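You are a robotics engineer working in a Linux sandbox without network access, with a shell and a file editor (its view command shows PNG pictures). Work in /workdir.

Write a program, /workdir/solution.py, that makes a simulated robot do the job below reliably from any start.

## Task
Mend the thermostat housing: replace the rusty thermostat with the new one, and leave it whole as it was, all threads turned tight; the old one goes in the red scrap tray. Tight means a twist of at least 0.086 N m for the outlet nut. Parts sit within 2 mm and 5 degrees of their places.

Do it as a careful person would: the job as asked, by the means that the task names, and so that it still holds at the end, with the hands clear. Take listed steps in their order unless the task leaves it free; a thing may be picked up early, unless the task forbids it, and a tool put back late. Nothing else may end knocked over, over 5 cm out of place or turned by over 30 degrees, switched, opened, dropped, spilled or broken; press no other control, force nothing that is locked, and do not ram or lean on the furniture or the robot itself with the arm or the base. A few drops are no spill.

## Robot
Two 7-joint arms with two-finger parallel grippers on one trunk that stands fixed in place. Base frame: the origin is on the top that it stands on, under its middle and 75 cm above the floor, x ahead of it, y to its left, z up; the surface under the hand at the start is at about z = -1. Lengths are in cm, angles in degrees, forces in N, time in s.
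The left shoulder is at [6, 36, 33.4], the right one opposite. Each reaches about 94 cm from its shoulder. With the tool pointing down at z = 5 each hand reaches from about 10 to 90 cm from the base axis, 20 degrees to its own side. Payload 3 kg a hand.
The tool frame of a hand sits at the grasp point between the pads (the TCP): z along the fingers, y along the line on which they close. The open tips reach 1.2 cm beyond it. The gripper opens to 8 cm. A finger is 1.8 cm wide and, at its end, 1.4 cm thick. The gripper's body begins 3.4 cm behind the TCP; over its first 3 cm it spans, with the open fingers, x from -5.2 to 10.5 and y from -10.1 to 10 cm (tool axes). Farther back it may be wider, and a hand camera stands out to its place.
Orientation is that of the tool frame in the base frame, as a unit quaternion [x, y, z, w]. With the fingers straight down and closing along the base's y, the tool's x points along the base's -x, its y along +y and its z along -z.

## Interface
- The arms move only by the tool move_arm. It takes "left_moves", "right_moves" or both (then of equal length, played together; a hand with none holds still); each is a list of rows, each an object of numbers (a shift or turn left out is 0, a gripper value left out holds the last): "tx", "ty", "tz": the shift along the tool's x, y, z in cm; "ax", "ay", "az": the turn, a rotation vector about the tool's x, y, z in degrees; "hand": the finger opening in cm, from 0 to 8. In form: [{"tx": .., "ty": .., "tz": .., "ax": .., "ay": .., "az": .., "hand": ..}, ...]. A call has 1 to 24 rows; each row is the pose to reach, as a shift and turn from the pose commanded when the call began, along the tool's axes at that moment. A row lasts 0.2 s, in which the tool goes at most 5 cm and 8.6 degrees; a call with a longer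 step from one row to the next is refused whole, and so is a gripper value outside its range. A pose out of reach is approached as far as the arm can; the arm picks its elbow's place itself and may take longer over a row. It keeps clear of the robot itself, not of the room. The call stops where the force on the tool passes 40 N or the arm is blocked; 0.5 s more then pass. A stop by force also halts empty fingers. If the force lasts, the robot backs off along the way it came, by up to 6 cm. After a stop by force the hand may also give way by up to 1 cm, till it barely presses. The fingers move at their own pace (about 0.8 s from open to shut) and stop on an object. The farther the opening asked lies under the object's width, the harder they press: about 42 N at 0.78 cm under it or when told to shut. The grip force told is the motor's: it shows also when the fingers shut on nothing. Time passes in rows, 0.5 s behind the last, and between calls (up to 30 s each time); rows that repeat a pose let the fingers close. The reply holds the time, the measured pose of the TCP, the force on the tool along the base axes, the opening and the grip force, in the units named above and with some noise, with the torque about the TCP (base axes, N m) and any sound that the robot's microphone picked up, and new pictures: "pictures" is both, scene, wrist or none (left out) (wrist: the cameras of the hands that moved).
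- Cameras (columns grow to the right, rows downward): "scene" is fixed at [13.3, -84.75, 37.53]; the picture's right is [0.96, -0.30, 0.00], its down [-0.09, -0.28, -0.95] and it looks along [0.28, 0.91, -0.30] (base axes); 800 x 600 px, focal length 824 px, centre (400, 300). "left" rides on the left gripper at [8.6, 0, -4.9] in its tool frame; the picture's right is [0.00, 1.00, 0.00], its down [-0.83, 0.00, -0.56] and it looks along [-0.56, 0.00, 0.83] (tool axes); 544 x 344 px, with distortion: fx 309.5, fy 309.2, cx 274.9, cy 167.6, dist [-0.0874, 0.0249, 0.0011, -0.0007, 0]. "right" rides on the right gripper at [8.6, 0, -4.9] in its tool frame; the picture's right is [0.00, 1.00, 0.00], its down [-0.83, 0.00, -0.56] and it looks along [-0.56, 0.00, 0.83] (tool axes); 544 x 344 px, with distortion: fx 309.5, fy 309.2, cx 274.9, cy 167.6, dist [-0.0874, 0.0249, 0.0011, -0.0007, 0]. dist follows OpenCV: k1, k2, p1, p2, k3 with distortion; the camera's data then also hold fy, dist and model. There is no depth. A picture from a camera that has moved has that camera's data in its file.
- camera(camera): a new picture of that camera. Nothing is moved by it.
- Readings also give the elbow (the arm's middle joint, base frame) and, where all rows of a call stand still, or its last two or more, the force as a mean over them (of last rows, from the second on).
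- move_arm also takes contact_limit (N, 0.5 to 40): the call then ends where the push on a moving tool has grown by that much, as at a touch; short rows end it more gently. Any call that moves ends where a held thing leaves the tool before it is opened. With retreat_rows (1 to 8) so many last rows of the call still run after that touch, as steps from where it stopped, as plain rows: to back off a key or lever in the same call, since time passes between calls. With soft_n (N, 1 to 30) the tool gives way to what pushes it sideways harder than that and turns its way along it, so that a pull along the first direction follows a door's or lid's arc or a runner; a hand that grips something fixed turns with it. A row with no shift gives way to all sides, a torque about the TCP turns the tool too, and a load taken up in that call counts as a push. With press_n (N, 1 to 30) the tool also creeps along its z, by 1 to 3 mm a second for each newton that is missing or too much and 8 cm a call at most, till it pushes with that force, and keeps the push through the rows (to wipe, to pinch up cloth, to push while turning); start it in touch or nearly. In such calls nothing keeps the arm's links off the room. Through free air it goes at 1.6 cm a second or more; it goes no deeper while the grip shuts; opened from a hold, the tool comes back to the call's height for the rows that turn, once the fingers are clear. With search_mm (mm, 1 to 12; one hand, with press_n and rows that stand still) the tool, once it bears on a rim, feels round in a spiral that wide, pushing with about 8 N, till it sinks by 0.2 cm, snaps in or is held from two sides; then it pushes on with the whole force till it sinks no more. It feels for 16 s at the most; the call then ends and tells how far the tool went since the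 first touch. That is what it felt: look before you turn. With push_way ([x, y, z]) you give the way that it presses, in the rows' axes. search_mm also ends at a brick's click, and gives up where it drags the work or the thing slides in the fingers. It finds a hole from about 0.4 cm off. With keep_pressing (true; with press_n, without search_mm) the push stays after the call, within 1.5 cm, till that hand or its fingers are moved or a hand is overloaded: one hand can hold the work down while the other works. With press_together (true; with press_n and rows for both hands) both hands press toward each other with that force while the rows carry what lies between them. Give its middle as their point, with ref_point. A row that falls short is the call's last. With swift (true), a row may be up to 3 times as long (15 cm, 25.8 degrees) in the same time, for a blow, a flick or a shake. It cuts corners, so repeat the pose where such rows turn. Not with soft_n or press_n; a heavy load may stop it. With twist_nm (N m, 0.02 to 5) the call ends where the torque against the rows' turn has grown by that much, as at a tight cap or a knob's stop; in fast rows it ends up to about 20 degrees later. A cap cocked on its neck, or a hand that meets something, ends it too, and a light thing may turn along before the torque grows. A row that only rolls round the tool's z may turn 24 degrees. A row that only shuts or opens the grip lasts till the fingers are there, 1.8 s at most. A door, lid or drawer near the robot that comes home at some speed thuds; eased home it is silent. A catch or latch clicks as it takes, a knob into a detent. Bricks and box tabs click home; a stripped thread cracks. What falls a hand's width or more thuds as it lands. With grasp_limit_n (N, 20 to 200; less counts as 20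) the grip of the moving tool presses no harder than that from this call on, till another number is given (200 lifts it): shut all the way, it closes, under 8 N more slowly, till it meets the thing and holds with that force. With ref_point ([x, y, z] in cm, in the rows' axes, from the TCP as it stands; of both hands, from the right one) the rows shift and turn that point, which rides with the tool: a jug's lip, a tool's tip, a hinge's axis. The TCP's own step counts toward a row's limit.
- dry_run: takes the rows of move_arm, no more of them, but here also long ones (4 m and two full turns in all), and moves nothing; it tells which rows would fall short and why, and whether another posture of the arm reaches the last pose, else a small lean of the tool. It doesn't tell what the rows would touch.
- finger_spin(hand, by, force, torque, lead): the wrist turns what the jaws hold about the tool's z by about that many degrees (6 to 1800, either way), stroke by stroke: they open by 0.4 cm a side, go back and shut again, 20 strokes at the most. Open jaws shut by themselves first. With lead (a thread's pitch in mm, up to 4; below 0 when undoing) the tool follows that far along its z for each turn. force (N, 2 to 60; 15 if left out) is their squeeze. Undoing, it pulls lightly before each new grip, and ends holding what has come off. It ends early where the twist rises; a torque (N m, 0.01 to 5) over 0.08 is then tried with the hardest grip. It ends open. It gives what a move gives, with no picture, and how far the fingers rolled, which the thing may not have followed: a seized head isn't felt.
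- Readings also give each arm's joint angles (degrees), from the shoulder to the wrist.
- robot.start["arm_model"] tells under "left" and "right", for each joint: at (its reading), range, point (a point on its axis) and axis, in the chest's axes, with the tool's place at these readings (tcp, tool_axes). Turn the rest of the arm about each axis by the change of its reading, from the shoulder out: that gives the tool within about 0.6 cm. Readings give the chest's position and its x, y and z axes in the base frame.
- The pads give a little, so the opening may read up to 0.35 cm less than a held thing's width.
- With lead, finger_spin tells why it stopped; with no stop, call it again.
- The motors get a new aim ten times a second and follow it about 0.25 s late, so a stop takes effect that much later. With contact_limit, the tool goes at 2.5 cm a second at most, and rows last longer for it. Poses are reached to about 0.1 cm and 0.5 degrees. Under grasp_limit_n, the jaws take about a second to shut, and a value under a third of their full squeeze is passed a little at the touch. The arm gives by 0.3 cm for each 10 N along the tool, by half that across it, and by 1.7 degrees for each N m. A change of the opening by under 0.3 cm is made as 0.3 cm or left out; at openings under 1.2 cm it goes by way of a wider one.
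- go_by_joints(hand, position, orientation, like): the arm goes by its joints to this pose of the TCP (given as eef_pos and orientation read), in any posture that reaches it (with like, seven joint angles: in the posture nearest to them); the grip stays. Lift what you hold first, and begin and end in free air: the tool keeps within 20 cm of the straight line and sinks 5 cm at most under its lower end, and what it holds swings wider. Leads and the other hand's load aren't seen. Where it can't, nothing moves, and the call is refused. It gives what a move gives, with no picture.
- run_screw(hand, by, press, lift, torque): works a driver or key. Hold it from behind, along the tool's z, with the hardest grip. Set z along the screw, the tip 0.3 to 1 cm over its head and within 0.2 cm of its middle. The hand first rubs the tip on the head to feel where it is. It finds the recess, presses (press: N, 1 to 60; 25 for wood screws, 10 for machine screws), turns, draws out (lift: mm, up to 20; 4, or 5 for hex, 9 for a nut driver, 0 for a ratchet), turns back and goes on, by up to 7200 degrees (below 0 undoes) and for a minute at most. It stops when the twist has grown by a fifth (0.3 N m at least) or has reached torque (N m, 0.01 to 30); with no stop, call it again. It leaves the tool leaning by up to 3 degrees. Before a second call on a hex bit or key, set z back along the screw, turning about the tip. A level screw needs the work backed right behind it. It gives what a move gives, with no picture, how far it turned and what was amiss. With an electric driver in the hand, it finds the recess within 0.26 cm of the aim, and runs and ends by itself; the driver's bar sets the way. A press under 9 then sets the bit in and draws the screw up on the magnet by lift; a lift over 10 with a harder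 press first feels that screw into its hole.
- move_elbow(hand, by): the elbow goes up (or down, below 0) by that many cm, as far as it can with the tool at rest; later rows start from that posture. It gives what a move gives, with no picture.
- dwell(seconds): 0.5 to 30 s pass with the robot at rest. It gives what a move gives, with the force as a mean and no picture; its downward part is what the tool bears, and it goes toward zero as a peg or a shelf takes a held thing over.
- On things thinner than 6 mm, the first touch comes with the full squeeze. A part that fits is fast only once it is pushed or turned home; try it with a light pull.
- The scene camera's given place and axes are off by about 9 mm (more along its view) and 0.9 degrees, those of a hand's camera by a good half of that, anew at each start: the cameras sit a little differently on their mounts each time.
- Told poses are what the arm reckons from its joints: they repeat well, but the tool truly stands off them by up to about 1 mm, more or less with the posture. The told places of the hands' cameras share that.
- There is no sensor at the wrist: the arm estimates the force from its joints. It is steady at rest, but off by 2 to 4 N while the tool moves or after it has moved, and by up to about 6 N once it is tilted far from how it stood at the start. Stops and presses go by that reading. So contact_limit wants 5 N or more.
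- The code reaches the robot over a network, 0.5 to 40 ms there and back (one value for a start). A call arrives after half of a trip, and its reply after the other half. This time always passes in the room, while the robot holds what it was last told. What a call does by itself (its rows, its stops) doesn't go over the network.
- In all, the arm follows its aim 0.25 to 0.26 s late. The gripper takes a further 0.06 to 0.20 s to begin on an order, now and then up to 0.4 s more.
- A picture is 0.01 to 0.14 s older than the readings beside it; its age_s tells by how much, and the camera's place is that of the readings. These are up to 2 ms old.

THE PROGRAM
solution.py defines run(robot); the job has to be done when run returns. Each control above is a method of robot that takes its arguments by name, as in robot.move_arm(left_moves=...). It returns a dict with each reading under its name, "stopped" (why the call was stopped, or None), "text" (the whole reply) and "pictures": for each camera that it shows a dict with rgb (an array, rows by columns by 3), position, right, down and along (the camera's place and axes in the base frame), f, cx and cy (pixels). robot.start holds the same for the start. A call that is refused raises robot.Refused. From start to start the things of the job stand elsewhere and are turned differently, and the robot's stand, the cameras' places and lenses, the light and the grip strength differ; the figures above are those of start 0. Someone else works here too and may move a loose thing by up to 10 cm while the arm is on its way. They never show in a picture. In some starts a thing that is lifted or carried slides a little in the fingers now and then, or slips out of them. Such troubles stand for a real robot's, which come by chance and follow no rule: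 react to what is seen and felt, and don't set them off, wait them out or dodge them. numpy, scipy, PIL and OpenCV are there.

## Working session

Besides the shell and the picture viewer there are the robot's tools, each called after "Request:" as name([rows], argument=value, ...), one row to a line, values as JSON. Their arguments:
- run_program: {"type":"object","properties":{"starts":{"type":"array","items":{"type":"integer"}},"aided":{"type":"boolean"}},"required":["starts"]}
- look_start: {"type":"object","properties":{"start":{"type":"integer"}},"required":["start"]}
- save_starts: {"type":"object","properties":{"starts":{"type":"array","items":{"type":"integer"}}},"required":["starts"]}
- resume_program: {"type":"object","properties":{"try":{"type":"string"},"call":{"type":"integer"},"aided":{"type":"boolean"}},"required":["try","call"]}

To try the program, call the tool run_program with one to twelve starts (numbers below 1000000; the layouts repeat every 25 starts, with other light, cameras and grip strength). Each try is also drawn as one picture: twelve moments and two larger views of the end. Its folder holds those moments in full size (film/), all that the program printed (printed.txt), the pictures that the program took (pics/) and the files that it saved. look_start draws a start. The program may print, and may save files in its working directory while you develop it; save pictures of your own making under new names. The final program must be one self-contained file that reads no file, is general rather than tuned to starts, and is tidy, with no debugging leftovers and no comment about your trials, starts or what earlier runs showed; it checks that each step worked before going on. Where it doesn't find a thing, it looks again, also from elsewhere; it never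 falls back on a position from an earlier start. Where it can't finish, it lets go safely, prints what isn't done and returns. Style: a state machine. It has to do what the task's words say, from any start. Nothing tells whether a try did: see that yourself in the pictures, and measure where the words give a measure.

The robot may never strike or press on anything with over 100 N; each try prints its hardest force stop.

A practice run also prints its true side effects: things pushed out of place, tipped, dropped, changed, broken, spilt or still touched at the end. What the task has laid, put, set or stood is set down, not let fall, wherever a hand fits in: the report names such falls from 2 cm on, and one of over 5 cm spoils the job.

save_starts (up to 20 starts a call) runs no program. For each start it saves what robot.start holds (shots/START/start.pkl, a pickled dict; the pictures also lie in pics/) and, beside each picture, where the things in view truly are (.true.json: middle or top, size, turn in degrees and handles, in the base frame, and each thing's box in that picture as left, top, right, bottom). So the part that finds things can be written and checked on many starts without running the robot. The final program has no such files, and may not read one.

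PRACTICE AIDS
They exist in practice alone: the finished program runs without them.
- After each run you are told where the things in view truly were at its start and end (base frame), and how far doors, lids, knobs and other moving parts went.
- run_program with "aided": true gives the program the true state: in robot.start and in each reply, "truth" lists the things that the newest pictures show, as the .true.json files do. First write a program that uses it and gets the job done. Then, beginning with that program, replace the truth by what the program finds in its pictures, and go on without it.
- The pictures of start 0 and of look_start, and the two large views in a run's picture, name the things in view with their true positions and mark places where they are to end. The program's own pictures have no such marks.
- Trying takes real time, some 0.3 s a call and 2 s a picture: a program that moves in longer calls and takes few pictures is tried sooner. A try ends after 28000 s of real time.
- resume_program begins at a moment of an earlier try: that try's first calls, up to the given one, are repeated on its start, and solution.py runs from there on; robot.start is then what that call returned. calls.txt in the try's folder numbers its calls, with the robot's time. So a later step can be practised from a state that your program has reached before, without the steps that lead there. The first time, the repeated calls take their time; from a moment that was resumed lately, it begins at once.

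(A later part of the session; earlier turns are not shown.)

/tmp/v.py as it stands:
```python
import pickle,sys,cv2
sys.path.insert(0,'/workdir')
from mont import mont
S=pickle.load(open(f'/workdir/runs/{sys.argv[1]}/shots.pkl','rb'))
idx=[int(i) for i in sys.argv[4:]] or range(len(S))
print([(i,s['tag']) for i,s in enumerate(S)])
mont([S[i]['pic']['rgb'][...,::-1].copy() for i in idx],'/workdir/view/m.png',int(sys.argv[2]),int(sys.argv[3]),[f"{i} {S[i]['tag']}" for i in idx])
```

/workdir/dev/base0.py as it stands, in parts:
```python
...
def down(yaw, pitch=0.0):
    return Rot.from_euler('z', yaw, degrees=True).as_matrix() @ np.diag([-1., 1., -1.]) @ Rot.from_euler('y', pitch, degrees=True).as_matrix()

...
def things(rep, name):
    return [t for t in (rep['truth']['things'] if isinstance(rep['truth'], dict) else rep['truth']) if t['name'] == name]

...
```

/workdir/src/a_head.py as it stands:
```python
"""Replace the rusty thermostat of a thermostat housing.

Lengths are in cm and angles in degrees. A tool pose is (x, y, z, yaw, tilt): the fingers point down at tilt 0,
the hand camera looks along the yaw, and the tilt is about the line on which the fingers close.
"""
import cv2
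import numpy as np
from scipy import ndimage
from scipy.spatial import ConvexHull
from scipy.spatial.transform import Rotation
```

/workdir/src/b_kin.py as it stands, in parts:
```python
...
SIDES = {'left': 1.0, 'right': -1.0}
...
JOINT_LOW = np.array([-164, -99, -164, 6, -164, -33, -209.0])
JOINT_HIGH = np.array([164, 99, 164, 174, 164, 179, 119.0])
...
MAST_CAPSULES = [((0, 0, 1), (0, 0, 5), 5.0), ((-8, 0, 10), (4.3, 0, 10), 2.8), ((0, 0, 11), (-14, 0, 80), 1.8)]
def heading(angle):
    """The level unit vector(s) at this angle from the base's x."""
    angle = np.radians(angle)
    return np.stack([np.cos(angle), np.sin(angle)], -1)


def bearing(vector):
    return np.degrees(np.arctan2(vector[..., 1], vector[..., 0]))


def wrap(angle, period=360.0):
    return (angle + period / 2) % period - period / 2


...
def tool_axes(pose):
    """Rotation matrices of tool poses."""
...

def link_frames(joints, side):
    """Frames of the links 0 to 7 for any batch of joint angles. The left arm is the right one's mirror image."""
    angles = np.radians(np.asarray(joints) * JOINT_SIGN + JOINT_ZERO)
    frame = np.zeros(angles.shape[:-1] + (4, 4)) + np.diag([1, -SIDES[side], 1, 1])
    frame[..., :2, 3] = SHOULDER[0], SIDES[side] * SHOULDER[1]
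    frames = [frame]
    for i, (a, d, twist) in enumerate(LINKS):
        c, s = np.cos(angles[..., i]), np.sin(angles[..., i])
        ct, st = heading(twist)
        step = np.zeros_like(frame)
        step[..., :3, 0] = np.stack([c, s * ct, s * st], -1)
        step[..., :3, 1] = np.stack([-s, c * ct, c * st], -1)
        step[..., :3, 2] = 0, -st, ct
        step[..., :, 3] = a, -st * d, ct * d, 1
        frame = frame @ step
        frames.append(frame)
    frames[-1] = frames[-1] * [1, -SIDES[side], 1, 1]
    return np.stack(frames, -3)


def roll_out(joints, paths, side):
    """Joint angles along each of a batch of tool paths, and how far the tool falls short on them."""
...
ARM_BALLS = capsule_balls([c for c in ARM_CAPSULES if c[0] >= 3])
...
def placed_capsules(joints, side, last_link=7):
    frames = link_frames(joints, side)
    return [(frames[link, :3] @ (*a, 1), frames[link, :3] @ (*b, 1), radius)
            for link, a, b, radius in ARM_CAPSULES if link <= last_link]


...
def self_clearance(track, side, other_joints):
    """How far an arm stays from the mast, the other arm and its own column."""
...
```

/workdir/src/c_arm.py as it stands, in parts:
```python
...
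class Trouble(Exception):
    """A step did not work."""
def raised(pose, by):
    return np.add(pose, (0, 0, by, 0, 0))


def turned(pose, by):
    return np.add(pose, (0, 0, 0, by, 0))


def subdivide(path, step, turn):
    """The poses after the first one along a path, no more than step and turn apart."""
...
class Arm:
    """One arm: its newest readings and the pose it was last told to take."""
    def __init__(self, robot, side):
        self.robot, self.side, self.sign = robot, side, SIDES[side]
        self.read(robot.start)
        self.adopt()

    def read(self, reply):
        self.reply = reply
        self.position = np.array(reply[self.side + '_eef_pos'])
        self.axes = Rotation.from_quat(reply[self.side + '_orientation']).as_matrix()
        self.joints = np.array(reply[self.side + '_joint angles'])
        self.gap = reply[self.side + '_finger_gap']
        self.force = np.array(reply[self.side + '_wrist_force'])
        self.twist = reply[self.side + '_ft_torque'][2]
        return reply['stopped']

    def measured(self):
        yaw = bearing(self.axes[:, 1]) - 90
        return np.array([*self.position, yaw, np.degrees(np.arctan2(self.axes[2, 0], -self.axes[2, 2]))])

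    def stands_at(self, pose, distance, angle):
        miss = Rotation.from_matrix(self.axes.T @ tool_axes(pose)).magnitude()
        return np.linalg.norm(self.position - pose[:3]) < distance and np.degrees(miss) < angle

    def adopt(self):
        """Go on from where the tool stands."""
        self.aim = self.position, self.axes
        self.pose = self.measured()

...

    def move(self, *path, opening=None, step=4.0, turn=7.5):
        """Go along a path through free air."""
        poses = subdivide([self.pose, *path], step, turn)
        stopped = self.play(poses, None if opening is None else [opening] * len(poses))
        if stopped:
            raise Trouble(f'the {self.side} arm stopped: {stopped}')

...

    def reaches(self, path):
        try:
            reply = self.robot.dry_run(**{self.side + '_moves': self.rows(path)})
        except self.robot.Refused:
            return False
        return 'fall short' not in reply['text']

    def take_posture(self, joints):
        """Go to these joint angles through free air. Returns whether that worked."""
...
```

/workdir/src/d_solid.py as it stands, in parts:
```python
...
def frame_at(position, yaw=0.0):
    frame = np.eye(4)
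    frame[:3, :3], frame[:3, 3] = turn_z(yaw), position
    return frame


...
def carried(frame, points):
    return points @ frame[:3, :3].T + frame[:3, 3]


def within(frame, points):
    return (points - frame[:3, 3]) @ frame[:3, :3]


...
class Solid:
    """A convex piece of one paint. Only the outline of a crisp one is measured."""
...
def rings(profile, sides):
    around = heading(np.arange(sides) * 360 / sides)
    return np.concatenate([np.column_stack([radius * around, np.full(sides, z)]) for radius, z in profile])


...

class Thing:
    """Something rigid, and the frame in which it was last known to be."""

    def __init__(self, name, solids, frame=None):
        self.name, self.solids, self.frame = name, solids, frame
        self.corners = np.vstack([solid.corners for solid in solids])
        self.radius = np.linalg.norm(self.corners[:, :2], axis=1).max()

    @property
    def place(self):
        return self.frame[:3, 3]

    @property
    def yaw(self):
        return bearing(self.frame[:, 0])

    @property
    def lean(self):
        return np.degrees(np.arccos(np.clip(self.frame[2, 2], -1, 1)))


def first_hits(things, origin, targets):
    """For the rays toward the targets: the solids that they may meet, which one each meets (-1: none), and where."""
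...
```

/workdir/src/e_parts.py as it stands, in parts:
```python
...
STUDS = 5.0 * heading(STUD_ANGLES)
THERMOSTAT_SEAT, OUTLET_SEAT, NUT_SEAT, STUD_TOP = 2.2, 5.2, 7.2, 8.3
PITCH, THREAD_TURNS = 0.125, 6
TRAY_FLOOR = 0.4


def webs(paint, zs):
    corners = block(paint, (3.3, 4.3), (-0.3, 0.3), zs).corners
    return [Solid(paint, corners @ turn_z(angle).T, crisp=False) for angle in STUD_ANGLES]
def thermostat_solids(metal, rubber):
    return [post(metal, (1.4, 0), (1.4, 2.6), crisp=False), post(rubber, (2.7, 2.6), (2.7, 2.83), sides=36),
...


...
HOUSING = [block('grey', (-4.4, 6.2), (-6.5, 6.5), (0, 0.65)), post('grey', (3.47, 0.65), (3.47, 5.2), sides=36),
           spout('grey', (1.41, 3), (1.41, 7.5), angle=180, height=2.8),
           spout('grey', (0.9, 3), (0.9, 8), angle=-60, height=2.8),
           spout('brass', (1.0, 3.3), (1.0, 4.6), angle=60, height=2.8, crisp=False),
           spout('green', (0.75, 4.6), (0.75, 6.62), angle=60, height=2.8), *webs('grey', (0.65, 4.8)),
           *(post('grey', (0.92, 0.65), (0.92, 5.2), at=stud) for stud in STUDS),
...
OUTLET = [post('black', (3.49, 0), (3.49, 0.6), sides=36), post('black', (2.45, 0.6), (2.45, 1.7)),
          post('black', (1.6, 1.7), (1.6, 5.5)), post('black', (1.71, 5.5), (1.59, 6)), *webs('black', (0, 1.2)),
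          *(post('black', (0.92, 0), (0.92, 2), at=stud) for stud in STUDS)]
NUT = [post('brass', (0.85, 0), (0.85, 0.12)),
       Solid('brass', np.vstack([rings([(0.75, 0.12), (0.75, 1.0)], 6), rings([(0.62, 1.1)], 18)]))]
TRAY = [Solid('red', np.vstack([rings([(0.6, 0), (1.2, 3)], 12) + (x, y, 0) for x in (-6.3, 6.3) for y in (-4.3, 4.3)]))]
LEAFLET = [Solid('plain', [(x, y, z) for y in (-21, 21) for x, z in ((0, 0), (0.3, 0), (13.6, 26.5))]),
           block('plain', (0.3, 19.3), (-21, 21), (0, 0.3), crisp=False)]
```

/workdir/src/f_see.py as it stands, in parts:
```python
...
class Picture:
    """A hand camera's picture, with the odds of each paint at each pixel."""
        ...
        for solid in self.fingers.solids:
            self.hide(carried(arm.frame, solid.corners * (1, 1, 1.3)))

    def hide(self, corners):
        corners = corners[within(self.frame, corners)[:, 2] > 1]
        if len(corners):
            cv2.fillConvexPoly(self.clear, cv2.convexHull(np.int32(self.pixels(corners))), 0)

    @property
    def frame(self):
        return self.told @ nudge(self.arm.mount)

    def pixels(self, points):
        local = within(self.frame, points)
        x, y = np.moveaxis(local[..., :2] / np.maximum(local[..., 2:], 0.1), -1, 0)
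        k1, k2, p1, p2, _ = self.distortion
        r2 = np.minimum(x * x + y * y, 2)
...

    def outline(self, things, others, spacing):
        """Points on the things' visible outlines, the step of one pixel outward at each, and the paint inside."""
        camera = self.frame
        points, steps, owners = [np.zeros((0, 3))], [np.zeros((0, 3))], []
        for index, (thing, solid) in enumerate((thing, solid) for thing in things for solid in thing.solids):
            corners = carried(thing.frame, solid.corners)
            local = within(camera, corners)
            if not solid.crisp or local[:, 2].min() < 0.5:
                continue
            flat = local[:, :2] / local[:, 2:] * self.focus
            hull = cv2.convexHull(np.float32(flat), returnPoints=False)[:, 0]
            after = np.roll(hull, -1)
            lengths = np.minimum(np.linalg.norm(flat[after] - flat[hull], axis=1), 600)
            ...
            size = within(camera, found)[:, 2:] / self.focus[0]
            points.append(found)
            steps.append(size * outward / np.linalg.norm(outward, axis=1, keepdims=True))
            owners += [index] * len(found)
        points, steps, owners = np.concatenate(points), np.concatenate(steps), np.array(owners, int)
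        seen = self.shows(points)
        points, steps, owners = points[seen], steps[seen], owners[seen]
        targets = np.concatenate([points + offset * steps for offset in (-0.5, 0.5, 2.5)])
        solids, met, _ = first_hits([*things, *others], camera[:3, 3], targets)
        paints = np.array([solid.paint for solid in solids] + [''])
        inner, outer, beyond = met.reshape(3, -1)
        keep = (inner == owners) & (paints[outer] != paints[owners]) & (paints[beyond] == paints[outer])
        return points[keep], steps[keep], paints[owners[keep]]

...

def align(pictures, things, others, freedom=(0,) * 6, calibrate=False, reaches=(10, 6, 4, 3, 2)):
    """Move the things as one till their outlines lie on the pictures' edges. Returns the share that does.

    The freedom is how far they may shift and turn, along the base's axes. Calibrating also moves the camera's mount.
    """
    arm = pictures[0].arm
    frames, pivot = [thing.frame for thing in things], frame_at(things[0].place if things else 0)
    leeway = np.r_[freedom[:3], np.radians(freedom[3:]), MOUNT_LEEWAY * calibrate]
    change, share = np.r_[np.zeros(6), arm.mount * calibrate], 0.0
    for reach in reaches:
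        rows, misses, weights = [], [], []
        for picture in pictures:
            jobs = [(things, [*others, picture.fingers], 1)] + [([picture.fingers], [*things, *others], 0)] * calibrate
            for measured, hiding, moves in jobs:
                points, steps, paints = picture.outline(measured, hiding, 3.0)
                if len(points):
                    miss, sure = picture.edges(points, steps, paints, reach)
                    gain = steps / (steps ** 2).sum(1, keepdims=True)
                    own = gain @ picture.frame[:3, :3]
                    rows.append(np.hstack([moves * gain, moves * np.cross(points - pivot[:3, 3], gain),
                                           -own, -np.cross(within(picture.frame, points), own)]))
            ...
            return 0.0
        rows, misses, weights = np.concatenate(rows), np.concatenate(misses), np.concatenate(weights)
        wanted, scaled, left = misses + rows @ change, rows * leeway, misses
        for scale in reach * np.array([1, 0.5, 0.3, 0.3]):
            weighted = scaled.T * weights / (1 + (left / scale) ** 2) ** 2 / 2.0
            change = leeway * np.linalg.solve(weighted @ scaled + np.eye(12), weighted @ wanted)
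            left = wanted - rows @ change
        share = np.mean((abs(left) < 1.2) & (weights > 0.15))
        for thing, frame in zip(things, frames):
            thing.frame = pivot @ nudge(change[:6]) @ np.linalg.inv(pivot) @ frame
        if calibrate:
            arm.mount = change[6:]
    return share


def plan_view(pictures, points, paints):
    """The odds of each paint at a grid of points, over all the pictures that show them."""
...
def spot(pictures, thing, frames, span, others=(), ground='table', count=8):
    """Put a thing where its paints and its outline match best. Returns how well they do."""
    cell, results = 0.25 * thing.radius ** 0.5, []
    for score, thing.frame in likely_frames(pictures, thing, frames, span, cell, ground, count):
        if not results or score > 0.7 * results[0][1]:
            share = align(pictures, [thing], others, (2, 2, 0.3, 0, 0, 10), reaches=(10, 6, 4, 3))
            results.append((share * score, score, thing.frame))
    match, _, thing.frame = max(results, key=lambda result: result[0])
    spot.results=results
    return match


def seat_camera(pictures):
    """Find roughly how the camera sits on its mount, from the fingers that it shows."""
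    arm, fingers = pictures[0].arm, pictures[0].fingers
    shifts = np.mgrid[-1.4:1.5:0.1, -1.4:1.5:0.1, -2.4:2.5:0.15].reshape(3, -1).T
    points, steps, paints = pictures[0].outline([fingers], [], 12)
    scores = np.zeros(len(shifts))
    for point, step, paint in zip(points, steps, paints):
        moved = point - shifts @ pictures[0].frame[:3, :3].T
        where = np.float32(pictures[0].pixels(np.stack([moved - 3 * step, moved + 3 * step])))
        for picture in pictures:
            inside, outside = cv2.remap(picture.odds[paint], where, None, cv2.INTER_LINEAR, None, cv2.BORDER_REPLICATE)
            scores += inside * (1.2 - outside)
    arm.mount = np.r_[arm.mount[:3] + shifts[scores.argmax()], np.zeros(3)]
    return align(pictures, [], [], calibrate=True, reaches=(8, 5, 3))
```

```bash
cd /workdir; python - <<'E'
s=open('src/a_head.py').read()
s=s.replace("import cv2\n","from collections import Counter, namedtuple\nfrom enum import Enum, auto\n\nimport cv2\n")
open('src/a_head.py','w').write(s)

s=open('src/b_kin.py').read()
s=s.replace("def link_frames(",'''def pose_of(frame):
    """The tool pose nearest to a frame."""
    return np.array([*frame[:3, 3], bearing(frame[:, 1]) - 90, np.degrees(np.arctan2(frame[2, 0], -frame[2, 2]))])


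def link_frames(''')
open('src/b_kin.py','w').write(s)

s=open('src/c_arm.py').read()
s=s.replace('''        self.read(robot.start)
''','''        self.mount, self.table_colour = np.zeros(6), None
        self.read(robot.start)
''')
s=s.replace('''        self.joints = np.array(''','''        self.frame = np.vstack([np.column_stack([self.axes, self.position]), (0, 0, 0, 1)])
        self.joints = np.array(''')
a=s.index("    def measured(self):"); b=s.index("    def stands_at")
s=s[:a]+s[b:]
s=s.replace("self.pose = self.measured()","self.pose = pose_of(self.frame)")
a=s.index("    def move(self"); b=s.index("    def reaches")
s=s[:a]+'''    def move(self, *path, opening=None, step=4.0, **options):
        """Go along a path on which nothing is expected to stop the tool."""
        path = np.array([self.pose, *path])
        path[1:, 3] -= 360 * np.round((path[1, 3] - path[0, 3]) / 360)
        poses = subdivide(path, step, 7.5)
        stopped = self.play(poses, None if opening is None else [opening] * len(poses), **options)
        if stopped:
            raise Trouble(f'the {self.side} arm stopped: {stopped}')

    def settle(self, pose, tolerance):
        """Go to a pose in free air and take out what the tool misses it by."""
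        self.move(pose, step=1.0)
        for _ in range(8):
            miss = self.position - pose[:3]
            if np.linalg.norm(miss * (1, 1, 0.4)) < tolerance and self.stands_at(pose, 1.0, 0.6):
                break
            self.aim = self.aim[0] + 0.6 * miss, self.aim[1] if self.stands_at(pose, 1.0, 0.6) else self.axes
            self.move(pose)

    def jaws(self, opening, limit=200):
        self.move(self.pose, opening=opening, grasp_limit_n=limit)
        return self.gap

'''+s[b:]
open('src/c_arm.py','w').write(s)

s=open('src/d_solid.py').read()
a=s.index("class Thing:"); b=s.index("    @property")
s=s[:a]+'''BULK_WAYS = np.vstack([rings(heading(np.array([0, 27, 60])), 8), (0, 0, 1)])

# How high over a thing's bottom the fingertips stand, how wide it is there, and how far the jaws open for it.
Grip = namedtuple('Grip', 'tips width opening')


class Thing:
    """Something rigid, the parts that it bears, and the frame in which it was last known to be."""

    def __init__(self, name, solids, frame=None, period=360, grip=None):
        self.name, self.own_solids, self.frame, self.period, self.grip = name, solids, frame, period, grip
        self.bear({})

    def bear(self, parts):
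        """From now on it bears these parts, each in a frame relative to its own."""
        self.parts = parts
        self.solids = self.own_solids + [Solid(solid.paint, carried(frame, solid.corners), solid.crisp)
                                         for part, frame in parts.items() for solid in part.solids]
        self.corners = np.vstack([solid.corners for solid in self.solids])
        self.radius = np.linalg.norm(self.corners[:, :2], axis=1).max()
        self.bulk = (self.corners @ BULK_WAYS.T).max(0)

    def distance(self, points):
        """Roughly how far the points are from it."""
        local = within(self.frame, points)
        distances = np.linalg.norm(local, axis=-1) - self.bulk.max()
        near = distances < 12
        distances[near] = (local[near] @ BULK_WAYS.T - self.bulk).max(-1)
        return distances

    @property
    def top(self):
        return carried(self.frame, self.corners)[:, 2].max()

'''+s[b:]
open('src/d_solid.py','w').write(s)

s=open('src/f_see.py').read()
s=s.replace('''    def outline(self, things, others, spacing):
        """Points on the things' visible outlines,''','''    def outline(self, thing, others, spacing):
        """Points on a thing's visible outline,''')
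s=s.replace("for index, (thing, solid) in enumerate((thing, solid) for thing in things for solid in thing.solids):","for index, solid in enumerate(thing.solids):")
s=s.replace("first_hits([*things, *others], camera","first_hits([thing, *others], camera")
s=s.replace("def align(pictures, things, others,","def align(pictures, thing, others,")
s=s.replace("Move the things as one till their outlines lie on","Move a thing till its outline lies on").replace("how far they may shift","how far it may shift")
s=s.replace("frames, pivot = [thing.frame for thing in things], frame_at(things[0].place if things else 0)","frame, pivot = thing.frame, frame_at(thing.place)")
s=s.replace("jobs = [(things, [*others, picture.fingers], 1)] + [([picture.fingers], [*things, *others], 0)] * calibrate","jobs = [(thing, [*others, picture.fingers], 1)] + [(picture.fingers, [], 0)] * calibrate")
s=s.replace("""        for thing, frame in zip(things, frames):
            thing.frame =""","        thing.frame =")
s=s.replace("align(pictures, [thing], others","align(pictures, thing, others").replace("outline([fingers], [], 12)","outline(fingers, [], 12)")
s=s.replace("    return align(pictures, [], [], calibrate=True, reaches=(8, 5, 3))\n","")
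s=s.replace("    spot.results=results\n","")
open('src/f_see.py','w').write(s)
E
cat > src/g_bench.py <<'E'


# ---------------------------------------------------------------- getting about and finding things

READY = np.array([60, -22, 0, 135, 0, 67, 0.0])
ASIDE = np.array([-90, 0, 0, 110, 0, 70, 0.0])
HUB = np.array([26.0, 0.0, 24.0])
TABLE_CELLS = np.stack(np.meshgrid(np.arange(0.0, 56), np.arange(-60.0, 61), indexing='ij'), -1)
# What a way costs: changing arms, a way that is hard to go, and one that cannot be gone.
CHANGE_OF_ARMS, AWKWARD, HOPELESS = 8.0, 20.0, 100.0


def routes(start, tasks, heights):
    """Ways from a pose through each task's poses: up, across straight or by the hub, turning either way, and down."""
    options = []
    short_turn = wrap(tasks[:, 0, 3] - start[3])
    for turn in (short_turn, short_turn - np.copysign(360, short_turn)):
        work = tasks.copy()
        work[..., 3] += (start[3] + turn - tasks[:, 0, 3])[:, None]
        first = np.tile(start, (len(tasks), 1, 1))
        straight = np.linspace(first[:, 0], work[:, 0], 5, axis=1)
        straight[..., 2] = np.maximum(straight[..., 2], heights[:, None])
        detour = straight[:, [0, 0, 2, 4, 4]]
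        detour[:, 1:4, :3] = HUB
        options += [np.concatenate([first, across, work], 1) for across in (straight, detour)]
    return np.stack(options)


def shortfall(margins, least, wanted):
    """The cost of the narrowest margin along each way."""
    margin = margins.min(1)
    return HOPELESS * (margin < least) + AWKWARD * np.clip((wanted - margin) / (wanted - least), 0, 2) ** 2


def view_tasks(place, yaws, heights):
    """Poses from which the hand camera shows a place."""
    return np.array([[[*(place[:2] - heading(yaw) * (slope * (height + 5) - 8.6)), place[2] + height, yaw, 0]]
                     for height in heights for slope in (0.6, 0.85) for yaw in yaws])


class Bench:
    """The things on the table, and the arms that move among them."""

    def __init__(self, robot, things):
        self.robot, self.things = robot, list(things)
        self.arms = [Arm(robot, side) for side in SIDES]
        self.arm = None
        self.table, self.bare = -0.5, None
        self.held, self.hold = None, None

    def other(self, arm):
        return self.arms[1 - self.arms.index(arm)]

    def host(self, part):
        """The thing that bears a part, or the part itself."""
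        return next((thing for thing in self.things if part in thing.parts), part)

    def frame(self, part):
        host = self.host(part)
        return part.frame if host is part else host.frame @ host.parts[part]

    def around(self, thing):
        return [other for other in [*self.things, self.held] if other not in (thing, None)]

    def crossing_heights(self, start, ends):
        """How high the tool has to go so that it and its load pass over what may stand near each straight way."""
        hang, reach = 1.5, 20.0
        if self.held:
            hang = start[2] - carried(self.arm.frame @ self.hold, self.held.corners)[:, 2].min()
        ways = np.linspace(start[:3], ends[:, :3], 12) * (1, 1, 0) + (0, 0, self.table)
        tops = [(thing.distance(ways).min(0) < reach) * (thing.top - self.table)
                for thing in self.things if thing.top < self.table + 15]
        return self.table + np.max(tops, 0) + hang + 1.0

    def rate(self, arm, tasks, opening=3.0, spare=None):
        """The best way for an arm through each task, and what it costs. The spare thing is meant to be touched."""
        joints, others = (arm.joints, self.other(arm).joints) if arm is self.arm else (READY, ASIDE)
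        start = arm.pose if arm is self.arm else pose_of(link_frames(READY, arm.side)[7])
        options = routes(start, tasks, self.crossing_heights(start, tasks[:, 0]))
        ways = options.reshape(-1, *options.shape[2:])
        poses = np.linspace(ways[:, :-1], ways[:, 1:], 5, axis=2)[:, :, 1:].reshape(len(ways), -1, 5)
        track, short = roll_out(joints, poses, arm.side)
        poses, track, short = poses[:, 3:], track[:, 3:], short[:, 3:]
        own, centres = self_clearance(track, arm.side, others)
        fingers = np.array([(0, side * (opening / 2 + y), z) for side in (-1, 1) for y, z in ((0.6, 0), (1.3, -2))])
        tips = poses[:, :, None, :3] + np.einsum('...ij,nj->...ni', tool_axes(poses), fingers)
        room = (centres[..., 2] - ARM_BALLS[:, 4]).min(-1) - self.table
        centres, radii = np.concatenate([centres, tips], 2), np.r_[ARM_BALLS[:, 4], [1.3] * len(fingers)]
        for thing in self.things:
            if thing is not spare:
                room = np.minimum(room, (thing.distance(centres) - radii).min(-1))
        play = np.minimum(track - JOINT_LOW, JOINT_HIGH - track).min(-1)
        costs = (shortfall(own, 0.8, 6) + shortfall(room, 0.3, 3) + shortfall(play, 1.5, 12)
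                 + HOPELESS * (short.max(1) > 1) + (abs(np.diff(ways, axis=1)).sum(1) * (2, 2, 2, 1, 2)).sum(1) / 100)
        costs = costs.reshape(len(options), -1)
        return costs.min(0), options[costs.argmin(0), range(len(tasks))]

    def approach(self, tasks, opening=None, spare=None, extra=lambda arm: 0.0):
        """Bring a hand above the first pose of the easiest task. Returns which task that is."""
        def rated(arm):
            costs, ways = self.rate(arm, tasks, opening or self.arm.gap + 1, spare)
            return costs + extra(arm), ways

        costs, ways = rated(self.arm)
        for arm in (self.arm, self.other(self.arm), self.arm):
            if arm is not self.arm:
                if self.held or rated(arm)[0].min() > HOPELESS:
                    break
                self.take_up(arm)
                costs, ways = rated(arm)
            elif not self.held and costs.min() > CHANGE_OF_ARMS:
                if rated(self.other(arm))[0].min() + CHANGE_OF_ARMS < costs.min():
                    continue
            for index in np.argsort(costs)[:12]:
                if costs[index] < HOPELESS and arm.reaches(ways[index][1:]):
                    arm.move(ways[index][1], step=2.5)
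                    arm.move(*ways[index][2:6], opening=None if self.held else opening)
                    return index
        raise Trouble('no hand gets there')

    def withdraw(self):
        """Lift the working hand clear of everything, into the posture from which it begins."""
        arm = self.arm
        ready = pose_of(link_frames(READY, arm.side)[7])
        _, (way,) = self.rate(arm, np.array([[ready]]))
        arm.move(way[1], step=2.5)
        arm.play(subdivide(way[1:], 4.0, 7.5))
        if not arm.take_posture(READY):
            raise Trouble(f'the {arm.side} arm cannot withdraw')

    def take_up(self, arm):
        """Let this arm work, with the other one out of its way."""
        if self.arm:
            self.withdraw()
        if not (self.other(arm).take_posture(ASIDE) and arm.take_posture(READY)):
            raise Trouble('the arms cannot change places')
        self.arm = arm

    def look(self, arm=None):
        arm = arm or self.arm
        other = self.other(arm)
        body = MAST_CAPSULES + placed_capsules(arm.joints, arm.side, 3) + placed_capsules(other.joints, other.side)
        picture = Picture(self.robot.camera(camera=arm.side)['pictures'][arm.side], arm, body)
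        if self.held:
            self.held.frame = arm.frame @ self.hold
            for solid in self.held.solids:
                picture.hide(carried(self.held.frame, solid.corners))
        return picture

    def sees(self, thing, picture):
        """Bring a thing's frame up to date from a picture. Returns whether the picture shows it."""
        before, others = thing.frame, self.around(thing)
        if align([picture], thing, others, (0.7, 0.7, 0, 0, 0, 5)) > 0.45:
            return True
        frames = [frame_at(before[:3, 3], yaw) @ frame_at(-before[:3, 3]) @ before
                  for yaw in np.arange(0, thing.period, 10) - thing.period // 20 * 10]
        if spot([picture], thing, frames, (13, 13), others, count=4) > 0.25:
            if align([picture], thing, others, (0.7, 0.7, 0, 0, 0, 5)) > 0.5:
                return True
        thing.frame = before
        return False

    def find(self, thing):
        """Look for a thing, from elsewhere if need be. Returns whether it was in view, where it was thought to be."""
        before = thing.place
        if self.sees(thing, self.look()):
            return np.linalg.norm(thing.place - before) < 1.5
        for height, yaw in ((24, 130), (32, 60), (32, 200)):
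            self.approach(view_tasks(before, -self.arm.sign * (yaw + np.arange(-40, 41, 20)), (height, height + 8)))
            if self.sees(thing, self.look()):
                return False
        raise Trouble(f'the {thing.name} is not to be seen')

    def calibrate(self, thing):
        """Measure the camera's mount and the table's height from views all round a thing."""
        arm, pictures, places = self.arm, [], []
        for yaw, opening in ((50, 7.0), (130, 4.0), (210, 1.5)):
            yaws = -arm.sign * (yaw + np.arange(-20, 21, 20))
            tasks = view_tasks(thing.place + (0, 0, 4), yaws, (10, 14, 20, 28))
            self.approach(tasks, opening, thing, lambda other: tasks[:, 0, 2] + HOPELESS * (other is not arm))
            arm.jaws(opening)
            pictures.append(self.look())
            if not self.sees(thing, pictures[-1]):
                raise Trouble(f'the {thing.name} is not where it was')
            places.append(thing.place)
        if np.ptp(places, axis=0).max() > 1.5:
            raise Trouble(f'the {thing.name} has been moved')
        if align(pictures, thing, self.around(thing), (1, 1, 1, 0, 0, 5), True, (10, 6, 4, 3, 2, 2)) < 0.45:
            raise Trouble('the views do not agree')
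        self.set_table(thing.place[2], self.around(thing))

    def set_table(self, height, things):
        for thing in things:
            thing.frame = frame_at((0, 0, height - self.table)) @ thing.frame
        self.table = height

    def map_table(self, pictures):
        """Note how much bare table top there is round each of its cells, but for the things that stand on it."""
        cells = np.dstack([TABLE_CELLS, np.full(TABLE_CELLS.shape[:2], self.table)])
        bare = np.any([plan_view([picture], cells, ['table'])[0] > 0.5 for picture in pictures]
                      + [thing.distance(cells) < 1.5 for thing in self.things if thing.grip], 0)
        self.bare = ndimage.distance_transform_edt(np.pad(ndimage.binary_closing(bare), 1))[1:-1, 1:-1]

    def free_places(self, thing, margin, near, count):
        """Places apart from each other where a thing can stand on the table, the nearest first."""
        cells = np.dstack([TABLE_CELLS, np.full(TABLE_CELLS.shape[:2], self.table)])
        room = np.min([self.bare] + [other.distance(cells) for other in self.things if other is not thing], 0)
        cells, places = cells[room > thing.radius + margin], []
        while len(cells) and len(places) < count:
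            places.append(cells[np.linalg.norm(cells[:, :2] - near[:2], axis=1).argmin()])
            cells = cells[np.linalg.norm(cells - places[-1], axis=1) > 3]
        if not places:
            raise Trouble(f'there is no room for the {thing.name}')
        return places
E
cat > src/h_hand.py <<'E'


# ---------------------------------------------------------------- handling things

def grasp_task(part, frame, yaw, tilt=0.0, sweep=0.0):
    """The pose that grasps a part in this frame, and the same pose turned by the sweep."""
    height = frame[2, 3] + part.grip.tips + abs(heading(tilt)) @ (1.2, 0.9)
    pose = np.array([*frame[:2, 3], height, bearing(frame[:, 0]) + yaw, tilt])
    return np.array([pose, turned(pose, sweep)])


def stroke_nut(arm, count, way, lead=PITCH):
    """Turn the nut between the open jaws by so many flats: way 1 undoes it, way -1 does it up."""
    poses, openings, start = [], [], arm.pose
    for stroke in range(count):
        poses += [turned(raised(start, way * lead * (stroke + part / 3) / 6), way * 20 * part) for part in range(4)]
        poses += [turned(poses[-1], -way * 20 * part) for part in range(4)]
        openings += [NUT_PINCH] * 4 + [NUT_SLACK] * 4
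    stopped = arm.play(poses, openings, grasp_limit_n=200)
    if stopped:
        raise Trouble(f'the nut cannot be turned: {stopped}')


class Fitter(Bench):
    """Picks things up and puts them down."""

    def reach(self, part, grips, extra=lambda arm: 0.0):
        """Put the open jaws round a part, in the easiest of the grips (yaw, tilt, sweep)."""
        host = self.host(part)
        for _ in range(4):
            tasks = np.array([grasp_task(part, self.frame(part), *grip) for grip in grips])
            grip = grips[self.approach(tasks, part.grip.opening, host, extra)]
            above = part.corners[:, 2].max() - part.grip.tips + 0.5
            if self.find(host):
                self.arm.move(raised(grasp_task(part, self.frame(part), *grip)[0], above), step=1.5)
                if self.find(host):
                    pose = grasp_task(part, self.frame(part), *grip)[0]
                    self.arm.settle(raised(pose, above), 0.08)
                    self.arm.move(pose, step=0.4, contact_limit=14)
                    self.arm.settle(pose, 0.06)
                    return grip
        raise Trouble(f'the {part.name} does not stay in one place')

    def grasp(self, part):
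        """Shut the jaws on a part; they draw it to their middle."""
        arm, host = self.arm, self.host(part)
        if abs(arm.jaws(0) - part.grip.width) > 0.25:
            raise Trouble(f'the jaws missed the {part.name}')
        self.held, self.hold = part, np.linalg.inv(arm.frame) @ self.frame(part)
        self.hold[1, 3] = 0
        if host is part:
            self.things.remove(part)
        else:
            host.bear({other: frame for other, frame in host.parts.items() if other is not part})

    def let_go(self, host=None, frame=None):
        """The held part now stands by itself, or on a host in a frame relative to it."""
        part, self.held = self.held, None
        part.frame = self.arm.frame @ self.hold
        if host:
            host.bear({**host.parts, part: frame})
        else:
            self.things.append(part)

    def check_hold(self):
        """See that the part is still in the jaws, and how it lies there."""
        arm, part = self.arm, self.held
        if arm.gap < part.grip.width - 0.35:
            self.let_go()
            part.frame = frame_at((*part.place[:2], self.table))
            raise Trouble(f'the {part.name} has slipped out of the fingers')
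        picture = self.look()
        expected = part.frame
        share = align([picture], part, [], (0.2, 0.2, 0.2, 4, 4, 2))
        part.frame = expected
        return picture

    def lift(self, height):
        self.arm.play(subdivide([self.arm.pose, raised(self.arm.pose, height)], 0.6, 7.5))
        self.check_hold()

    def carrying_pose(self, frame):
        """The tool pose that brings the held part into a frame."""
        return pose_of(frame @ np.linalg.inv(self.hold))

    def fetch(self, part, goal=None, host=None, clearance=1.0):
        """Pick a part up, if possible in a grip that also suits a goal frame on a host."""
        seated = self.host(part) is not part
        yaws, tilts = np.arange(0, 360, 20), [0] if seated else [0, -20, 15, 30, 42]
        grips = [(yaw, tilt) for tilt in tilts for yaw in yaws]
        extra = {arm: np.array([abs(tilt) / 5 for _, tilt in grips]) for arm in self.arms}
        for arm in self.arms if goal is not None else []:
            costs = self.rate(arm, np.array([grasp_task(part, goal, *grip)[:1] for grip in grips]), spare=host)[0]
            if part.period == ROUND:
                costs = np.repeat(costs.reshape(len(tilts), -1).min(1), len(yaws))
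            extra[arm] += np.minimum(costs, 2 * AWKWARD)
        self.reach(part, grips, extra.get)
        self.grasp(part)
        self.lift(clearance)

    def set_down(self, frame):
        """Lower the held part till it stands in a frame right under the hand, and let go of it."""
        arm, part = self.arm, self.held
        arm.move(raised(self.carrying_pose(frame), 1.0), step=1.5)
        self.check_hold()
        arm.move(raised(self.carrying_pose(frame), -0.2), step=0.2)
        self.let_go()
        part.frame = frame_at((*part.place[:2], frame[2, 3]), part.yaw)
        self.release(part)
        self.find(part)

    def release(self, part):
        self.arm.move(raised(self.arm.pose, 0.15))
        self.arm.jaws(part.grip.opening)
        self.arm.move(raised(self.arm.pose, 3.5), step=1.0)

    def park(self, sweep=0.0):
        """Set the held part down on a free piece of the table."""
        part = self.held
        places = self.free_places(part, 3.0 if sweep else 1.5, (self.arm.position + HUB) / 2, 30)
        frames = [frame_at(place, yaw) for place in places for yaw in np.arange(0, 360, 45) + part.yaw]
        poses = [self.carrying_pose(frame) for frame in frames]
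        tasks = np.array([[pose, turned(pose, sweep)] for pose in poses])
        self.set_down(frames[self.approach(tasks, part.grip.opening)])

    def insert(self, host, seats, depth, tolerance, sweep=0.0):
        """Push the held part home into one of the seats on a host. Returns the seat."""
        arm, part = self.arm, self.held
        for attempt in range(10):
            poses = [self.carrying_pose(host.frame @ seat) for seat in seats]
            if attempt == 0 or np.linalg.norm(poses[0][:2] - arm.position[:2]) > 1.5:
                seat = seats[self.approach(np.array([[pose, turned(pose, sweep)] for pose in poses]), spare=host)]
                self.check_hold()
                if not self.find(host):
                    continue
            arm.move(raised(self.carrying_pose(host.frame @ seat), depth + 0.4), step=1.0)
            self.check_hold()
            if self.find(host):
                pose = self.carrying_pose(host.frame @ seat)
                arm.settle(raised(pose, depth + 0.15), tolerance)
                for height in {max(depth - 0.5, 0): 0, 0: 0}:
                    arm.move(raised(pose, height - 0.1), step=0.15)
                    if arm.position[2] > pose[2] + height + 0.15:
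                        break
                else:
                    return seat
                arm.move(raised(pose, depth + 0.4), step=0.4)
        raise Trouble(f'the {part.name} does not go into its place')
E
cat > src/i_job.py <<'E'


# ---------------------------------------------------------------- the job

class State(Enum):
    SURVEY = auto()
    CALIBRATE = auto()
    MAKE_ROOM = auto()
    UNDO_NUT = auto()
    REMOVE_OUTLET = auto()
    SCRAP_OLD = auto()
    FIT_NEW = auto()
    FIT_OUTLET = auto()
    FIT_NUT = auto()
    TIGHTEN_NUT = auto()
    PUT_BACK = auto()
    INSPECT = auto()
    DONE = auto()


# Rounds of views for the left hand; the right hand takes their mirror images.
SURVEY_VIEWS = [[(36, 30, 42, -60, 0), (36, 30, 42, -120, 0), (36, 30, 42, -180, 0)],
                [(36, 24, 42, -155, -22), (36, 24, 42, -30, -22)],
                [(36, 40, 42, 0, 0), (36, 40, 42, 40, -15)]]


class Job:
    """The state machine: each state's method does one step and returns the next state."""

    def __init__(self, robot):
        thermostat_grip = Grip(3.15, 1.97, 3.6)
        self.housing = Thing('housing', HOUSING, grip=Grip(8.8, 3.26, 5.0))
        self.outlet = Thing('outlet', OUTLET, period=120, grip=Grip(3.6, 3.26, 5.0))
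        self.nuts = [Thing('nut', NUT, period=60, grip=Grip(0.3, 1.27, 2.2)) for _ in STUDS]
        self.old = Thing('rusty thermostat', thermostat_solids('rust', 'black'), period=ROUND, grip=thermostat_grip)
        self.new = Thing('new thermostat', thermostat_solids('grey', 'plain'), period=ROUND, grip=thermostat_grip)
        self.tray = Thing('scrap tray', TRAY, period=180)
        self.leaflet = Thing('leaflet', LEAFLET)
        self.seats = {nut: frame_at((*stud, NUT_SEAT), bearing(stud) + 30) for nut, stud in zip(self.nuts, STUDS)}
        self.seats[self.outlet] = frame_at((0, 0, OUTLET_SEAT))
        self.seats[self.old] = frame_at((0, 0, THERMOSTAT_SEAT))
        self.housing.bear(dict(self.seats))
        self.bench = Fitter(robot, [self.housing, self.tray, self.leaflet, self.new])
        self.home = None
        self.tight = set()

    def survey(self):
        bench, pictures, missing = self.bench, [], list(self.bench.things)
        for views in SURVEY_VIEWS:
            for arm in bench.arms:
                arm.move([*arm.pose[:2], 42, *arm.pose[3:]], opening=8)
                for view in views:
                    arm.move(np.multiply(view, (1, arm.sign, 1, arm.sign, 1)))
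                    pictures.append(bench.look(arm))
                seat_camera([picture for picture in pictures if picture.arm is arm])
            for thing in list(missing):
                frames = [frame_at((18, 0, bench.table), yaw) for yaw in range(0, thing.period, 10)]
                found = [other for other in bench.things if other not in missing]
                if spot(pictures, thing, frames, (40, 60), found, count=16) > 0.22:
                    missing.remove(thing)
            if not missing:
                bench.table = self.housing.place[2]
                for thing in bench.things:
                    thing.frame = frame_at((*thing.place[:2], bench.table), thing.yaw)
                bench.map_table(pictures)
                return State.CALIBRATE
        raise Trouble('not found: ' + ', '.join(thing.name for thing in missing))

    def nut_costs(self, arm, frames):
        """What it costs this arm to turn the hardest nut, with the housing in each of the frames."""
        tasks = [grasp_task(nut, frame @ self.seats[nut], yaw, 0, -60)
                 for frame in frames for nut in self.nuts for yaw in (0, 180)]
        return self.bench.rate(arm, np.array(tasks), spare=self.housing)[0].reshape(-1, 3, 2).min(2).max(1)

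    def calibrate(self):
        bench = self.bench
        bench.take_up(max(bench.arms, key=lambda arm: -arm.sign * self.housing.place[1]))
        bench.calibrate(self.housing)
        return State.MAKE_ROOM

    def make_room(self):
        """Where the hand has no room to turn the nuts, set the housing down in the open."""
        bench, housing = self.bench, self.housing
        if self.nut_costs(bench.arm, [housing.frame])[0] > AWKWARD / 2:
            places = bench.free_places(housing, 0.0, (housing.place + HUB) / 2, 30)
            frames = [frame_at(place, housing.yaw) for place in places]
            costs = self.nut_costs(bench.arm, frames) + np.linalg.norm(places - housing.place, axis=1) / 5
            goal = frames[costs.argmin()]
            bench.fetch(housing, goal, housing)
            if self.home is None:
                self.home = frame_at((*housing.place[:2], bench.table), housing.yaw)
            bench.approach(np.array([[bench.carrying_pose(goal)]]))
            bench.set_down(goal)
        return State.UNDO_NUT

    def undo_nut(self):
        bench, housing = self.bench, self.housing
        nut = next((nut for nut in self.nuts if nut in housing.parts), None)
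        if not nut:
            return State.REMOVE_OUTLET
        bench.reach(nut, [(-60, 0, 60), (120, 0, 60)])
        arm = bench.arm
        self.press_and_turn(1)
        stroke_nut(arm, 6 * THREAD_TURNS - 2, 1)
        for _ in range(8):
            stroke_nut(arm, 3, 1)
            arm.move(turned(arm.pose, 60))
            arm.jaws(0)
            bench.find(housing)
            stud, bearing_down = within(housing.frame, arm.position)[:2], arm.force[2]
            arm.move(raised(arm.pose, 0.3), step=0.1)
            if arm.force[2] > bearing_down - 3.5:
                break
            arm.move(raised(arm.pose, -0.3), step=0.1)
            arm.jaws(NUT_SLACK)
            arm.move(turned(arm.pose, -60))
        else:
            raise Trouble('a nut does not come off')
        self.seats[nut] = frame_at((*stud, NUT_SEAT), arm.pose[3] - housing.yaw)
        bench.grasp(nut)
        bench.hold = NUT_IN_JAWS
        bench.lift(1.0)
        bench.park(-60)
        return State.UNDO_NUT

    def press_and_turn(self, way):
        """One stroke that also holds the housing down. Returns whether the nut would turn no farther."""
        arm = self.bench.arm
        start = arm.pose
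        gap = arm.jaws(NUT_PINCH)
        arm.move(raised(start, -0.45), step=0.15)
        for _ in range(6):
            arm.play([turned(arm.pose, 10 * way)])
            stuck = arm.gap > gap + 0.035
            if stuck and way < 0:
                break
        arm.move(raised(arm.pose, 0.45))
        arm.jaws(NUT_SLACK)
        arm.play(subdivide([arm.pose, raised(start, way * PITCH / 6)], 1, 20))
        return stuck

    def remove_outlet(self):
        if self.outlet in self.housing.parts:
            self.bench.fetch(self.outlet, clearance=4.0)
            self.bench.park()
        return State.SCRAP_OLD

    def bring(self, thermostat, goal, host, clearance):
        """Take a thermostat in a grip that gets it to a goal, by way of the table if need be."""
        bench = self.bench
        for _ in range(3):
            bench.fetch(thermostat, goal, host, clearance)
            poses = [[bench.carrying_pose(goal @ frame_at(0, yaw))] for yaw in range(0, 360, 20)]
            if abs(bench.arm.pose[4]) < 5 and bench.rate(bench.arm, np.array(poses), spare=host)[0].min() < AWKWARD:
                return
            bench.park()
        raise Trouble(f'no grip gets the {thermostat.name} to the {host.name}')

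    def scrap_old(self):
        bench, tray = self.bench, self.tray
        seats = [frame_at((0, 0, TRAY_FLOOR), yaw) for yaw in range(0, 360, 20)]
        self.bring(self.old, tray.frame @ seats[0], tray, 6.8)
        for _ in range(4):
            tasks = np.array([[bench.carrying_pose(tray.frame @ seat)] for seat in seats])
            seat = seats[bench.approach(tasks, spare=tray)]
            if bench.find(tray):
                bench.set_down(tray.frame @ seat)
                return State.FIT_NEW
        raise Trouble('the scrap tray does not stay in one place')

    def fit(self, part, seats, depth):
        self.bench.let_go(self.housing, self.bench.insert(self.housing, seats, depth, 0.05))
        self.bench.release(part)

    def fit_new(self):
        seats = [self.seats[self.old] @ frame_at(0, yaw) for yaw in range(0, 360, 20)]
        self.bring(self.new, self.housing.frame @ seats[0], self.housing, 1.0)
        self.fit(self.new, seats, 0.45)
        return State.FIT_OUTLET

    def fit_outlet(self):
        seat = self.seats[self.outlet]
        self.bench.fetch(self.outlet, self.housing.frame @ seat, self.housing)
        self.fit(self.outlet, [seat], STUD_TOP - OUTLET_SEAT)
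        return State.FIT_NUT

    def fit_nut(self):
        bench, housing = self.bench, self.housing
        nut = next((nut for nut in self.nuts if nut not in housing.parts), None)
        if not nut:
            return State.PUT_BACK
        bench.reach(nut, [(yaw, 0, -60) for yaw in range(0, 360, 60)])
        arm = bench.arm
        stroke_nut(arm, 3, -1, 0)
        bench.grasp(nut)
        bench.hold = NUT_IN_JAWS
        bench.lift(1.0)
        bench.insert(housing, [self.seats[nut] @ frame_at((0, 0, PITCH * THREAD_TURNS), 8)], 0.4, 0.03, -68)
        bench.let_go(housing, self.seats[nut])
        arm.move(turned(raised(arm.pose, 0.1), -8))
        stroke_nut(arm, 6 * THREAD_TURNS - 3, -1)
        for _ in range(12):
            if self.press_and_turn(-1):
                self.tight.add(nut)
                arm.move(raised(arm.pose, 3.5), step=1.0)
                return State.FIT_NUT
        raise Trouble('a nut does not get tight')

    def put_back(self):
        bench = self.bench
        if self.home is not None:
            bench.fetch(self.housing, self.home, self.housing)
            bench.approach(np.array([[bench.carrying_pose(self.home)]]))
            bench.set_down(self.home)
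        return State.INSPECT

    def inspect(self):
        self.bench.withdraw()
        return State.DONE


def run(robot):
    job, state = Job(robot), State.SURVEY
    while state is not State.DONE:
        try:
            state = getattr(job, state.name.lower())()
        except Trouble as trouble:
            print('Not done:', state.name, trouble)
            return
E
python - <<'E'
s=open('/workdir/src/e_parts.py').read()
s=s.replace("TRAY_FLOOR = 0.4\n","""TRAY_FLOOR = 0.4
NUT_PINCH, NUT_SLACK = 1.1, 1.85
NUT_IN_JAWS = np.array([[-1, 0, 0, 0], [0, 1, 0, 0], [0, 0, -1, 1.5], [0, 0, 0, 1.0]])
ROUND = 1
""")
open('/workdir/src/e_parts.py','w').write(s)
E
cat dev/off.py | head -5; python /tmp/v.py 013_start0 3 544 0 1 2 3 4 5 6 7 8 2>&1 | cut -c1-400
```

```text
import pickle, sys, time, glob
sys.path.insert(0,'/workdir')
from mont import mont
for _f in ('a_head','b_kin','c_arm','d_solid','e_parts','f_see'):
    try: exec(compile(open(f'/workdir/src/{_f}.py').read(),_f,'exec'))
[(0, 'open'), (1, 'open'), (2, 'open'), (3, 'open'), (4, 'open'), (5, 'atold'), (6, 'heldold'), (7, 'heldold'), (8, 'tray'), (9, 'tray'), (10, 'empty'), (11, 'empty'), (12, 'empty'), (13, 'empty')]
```

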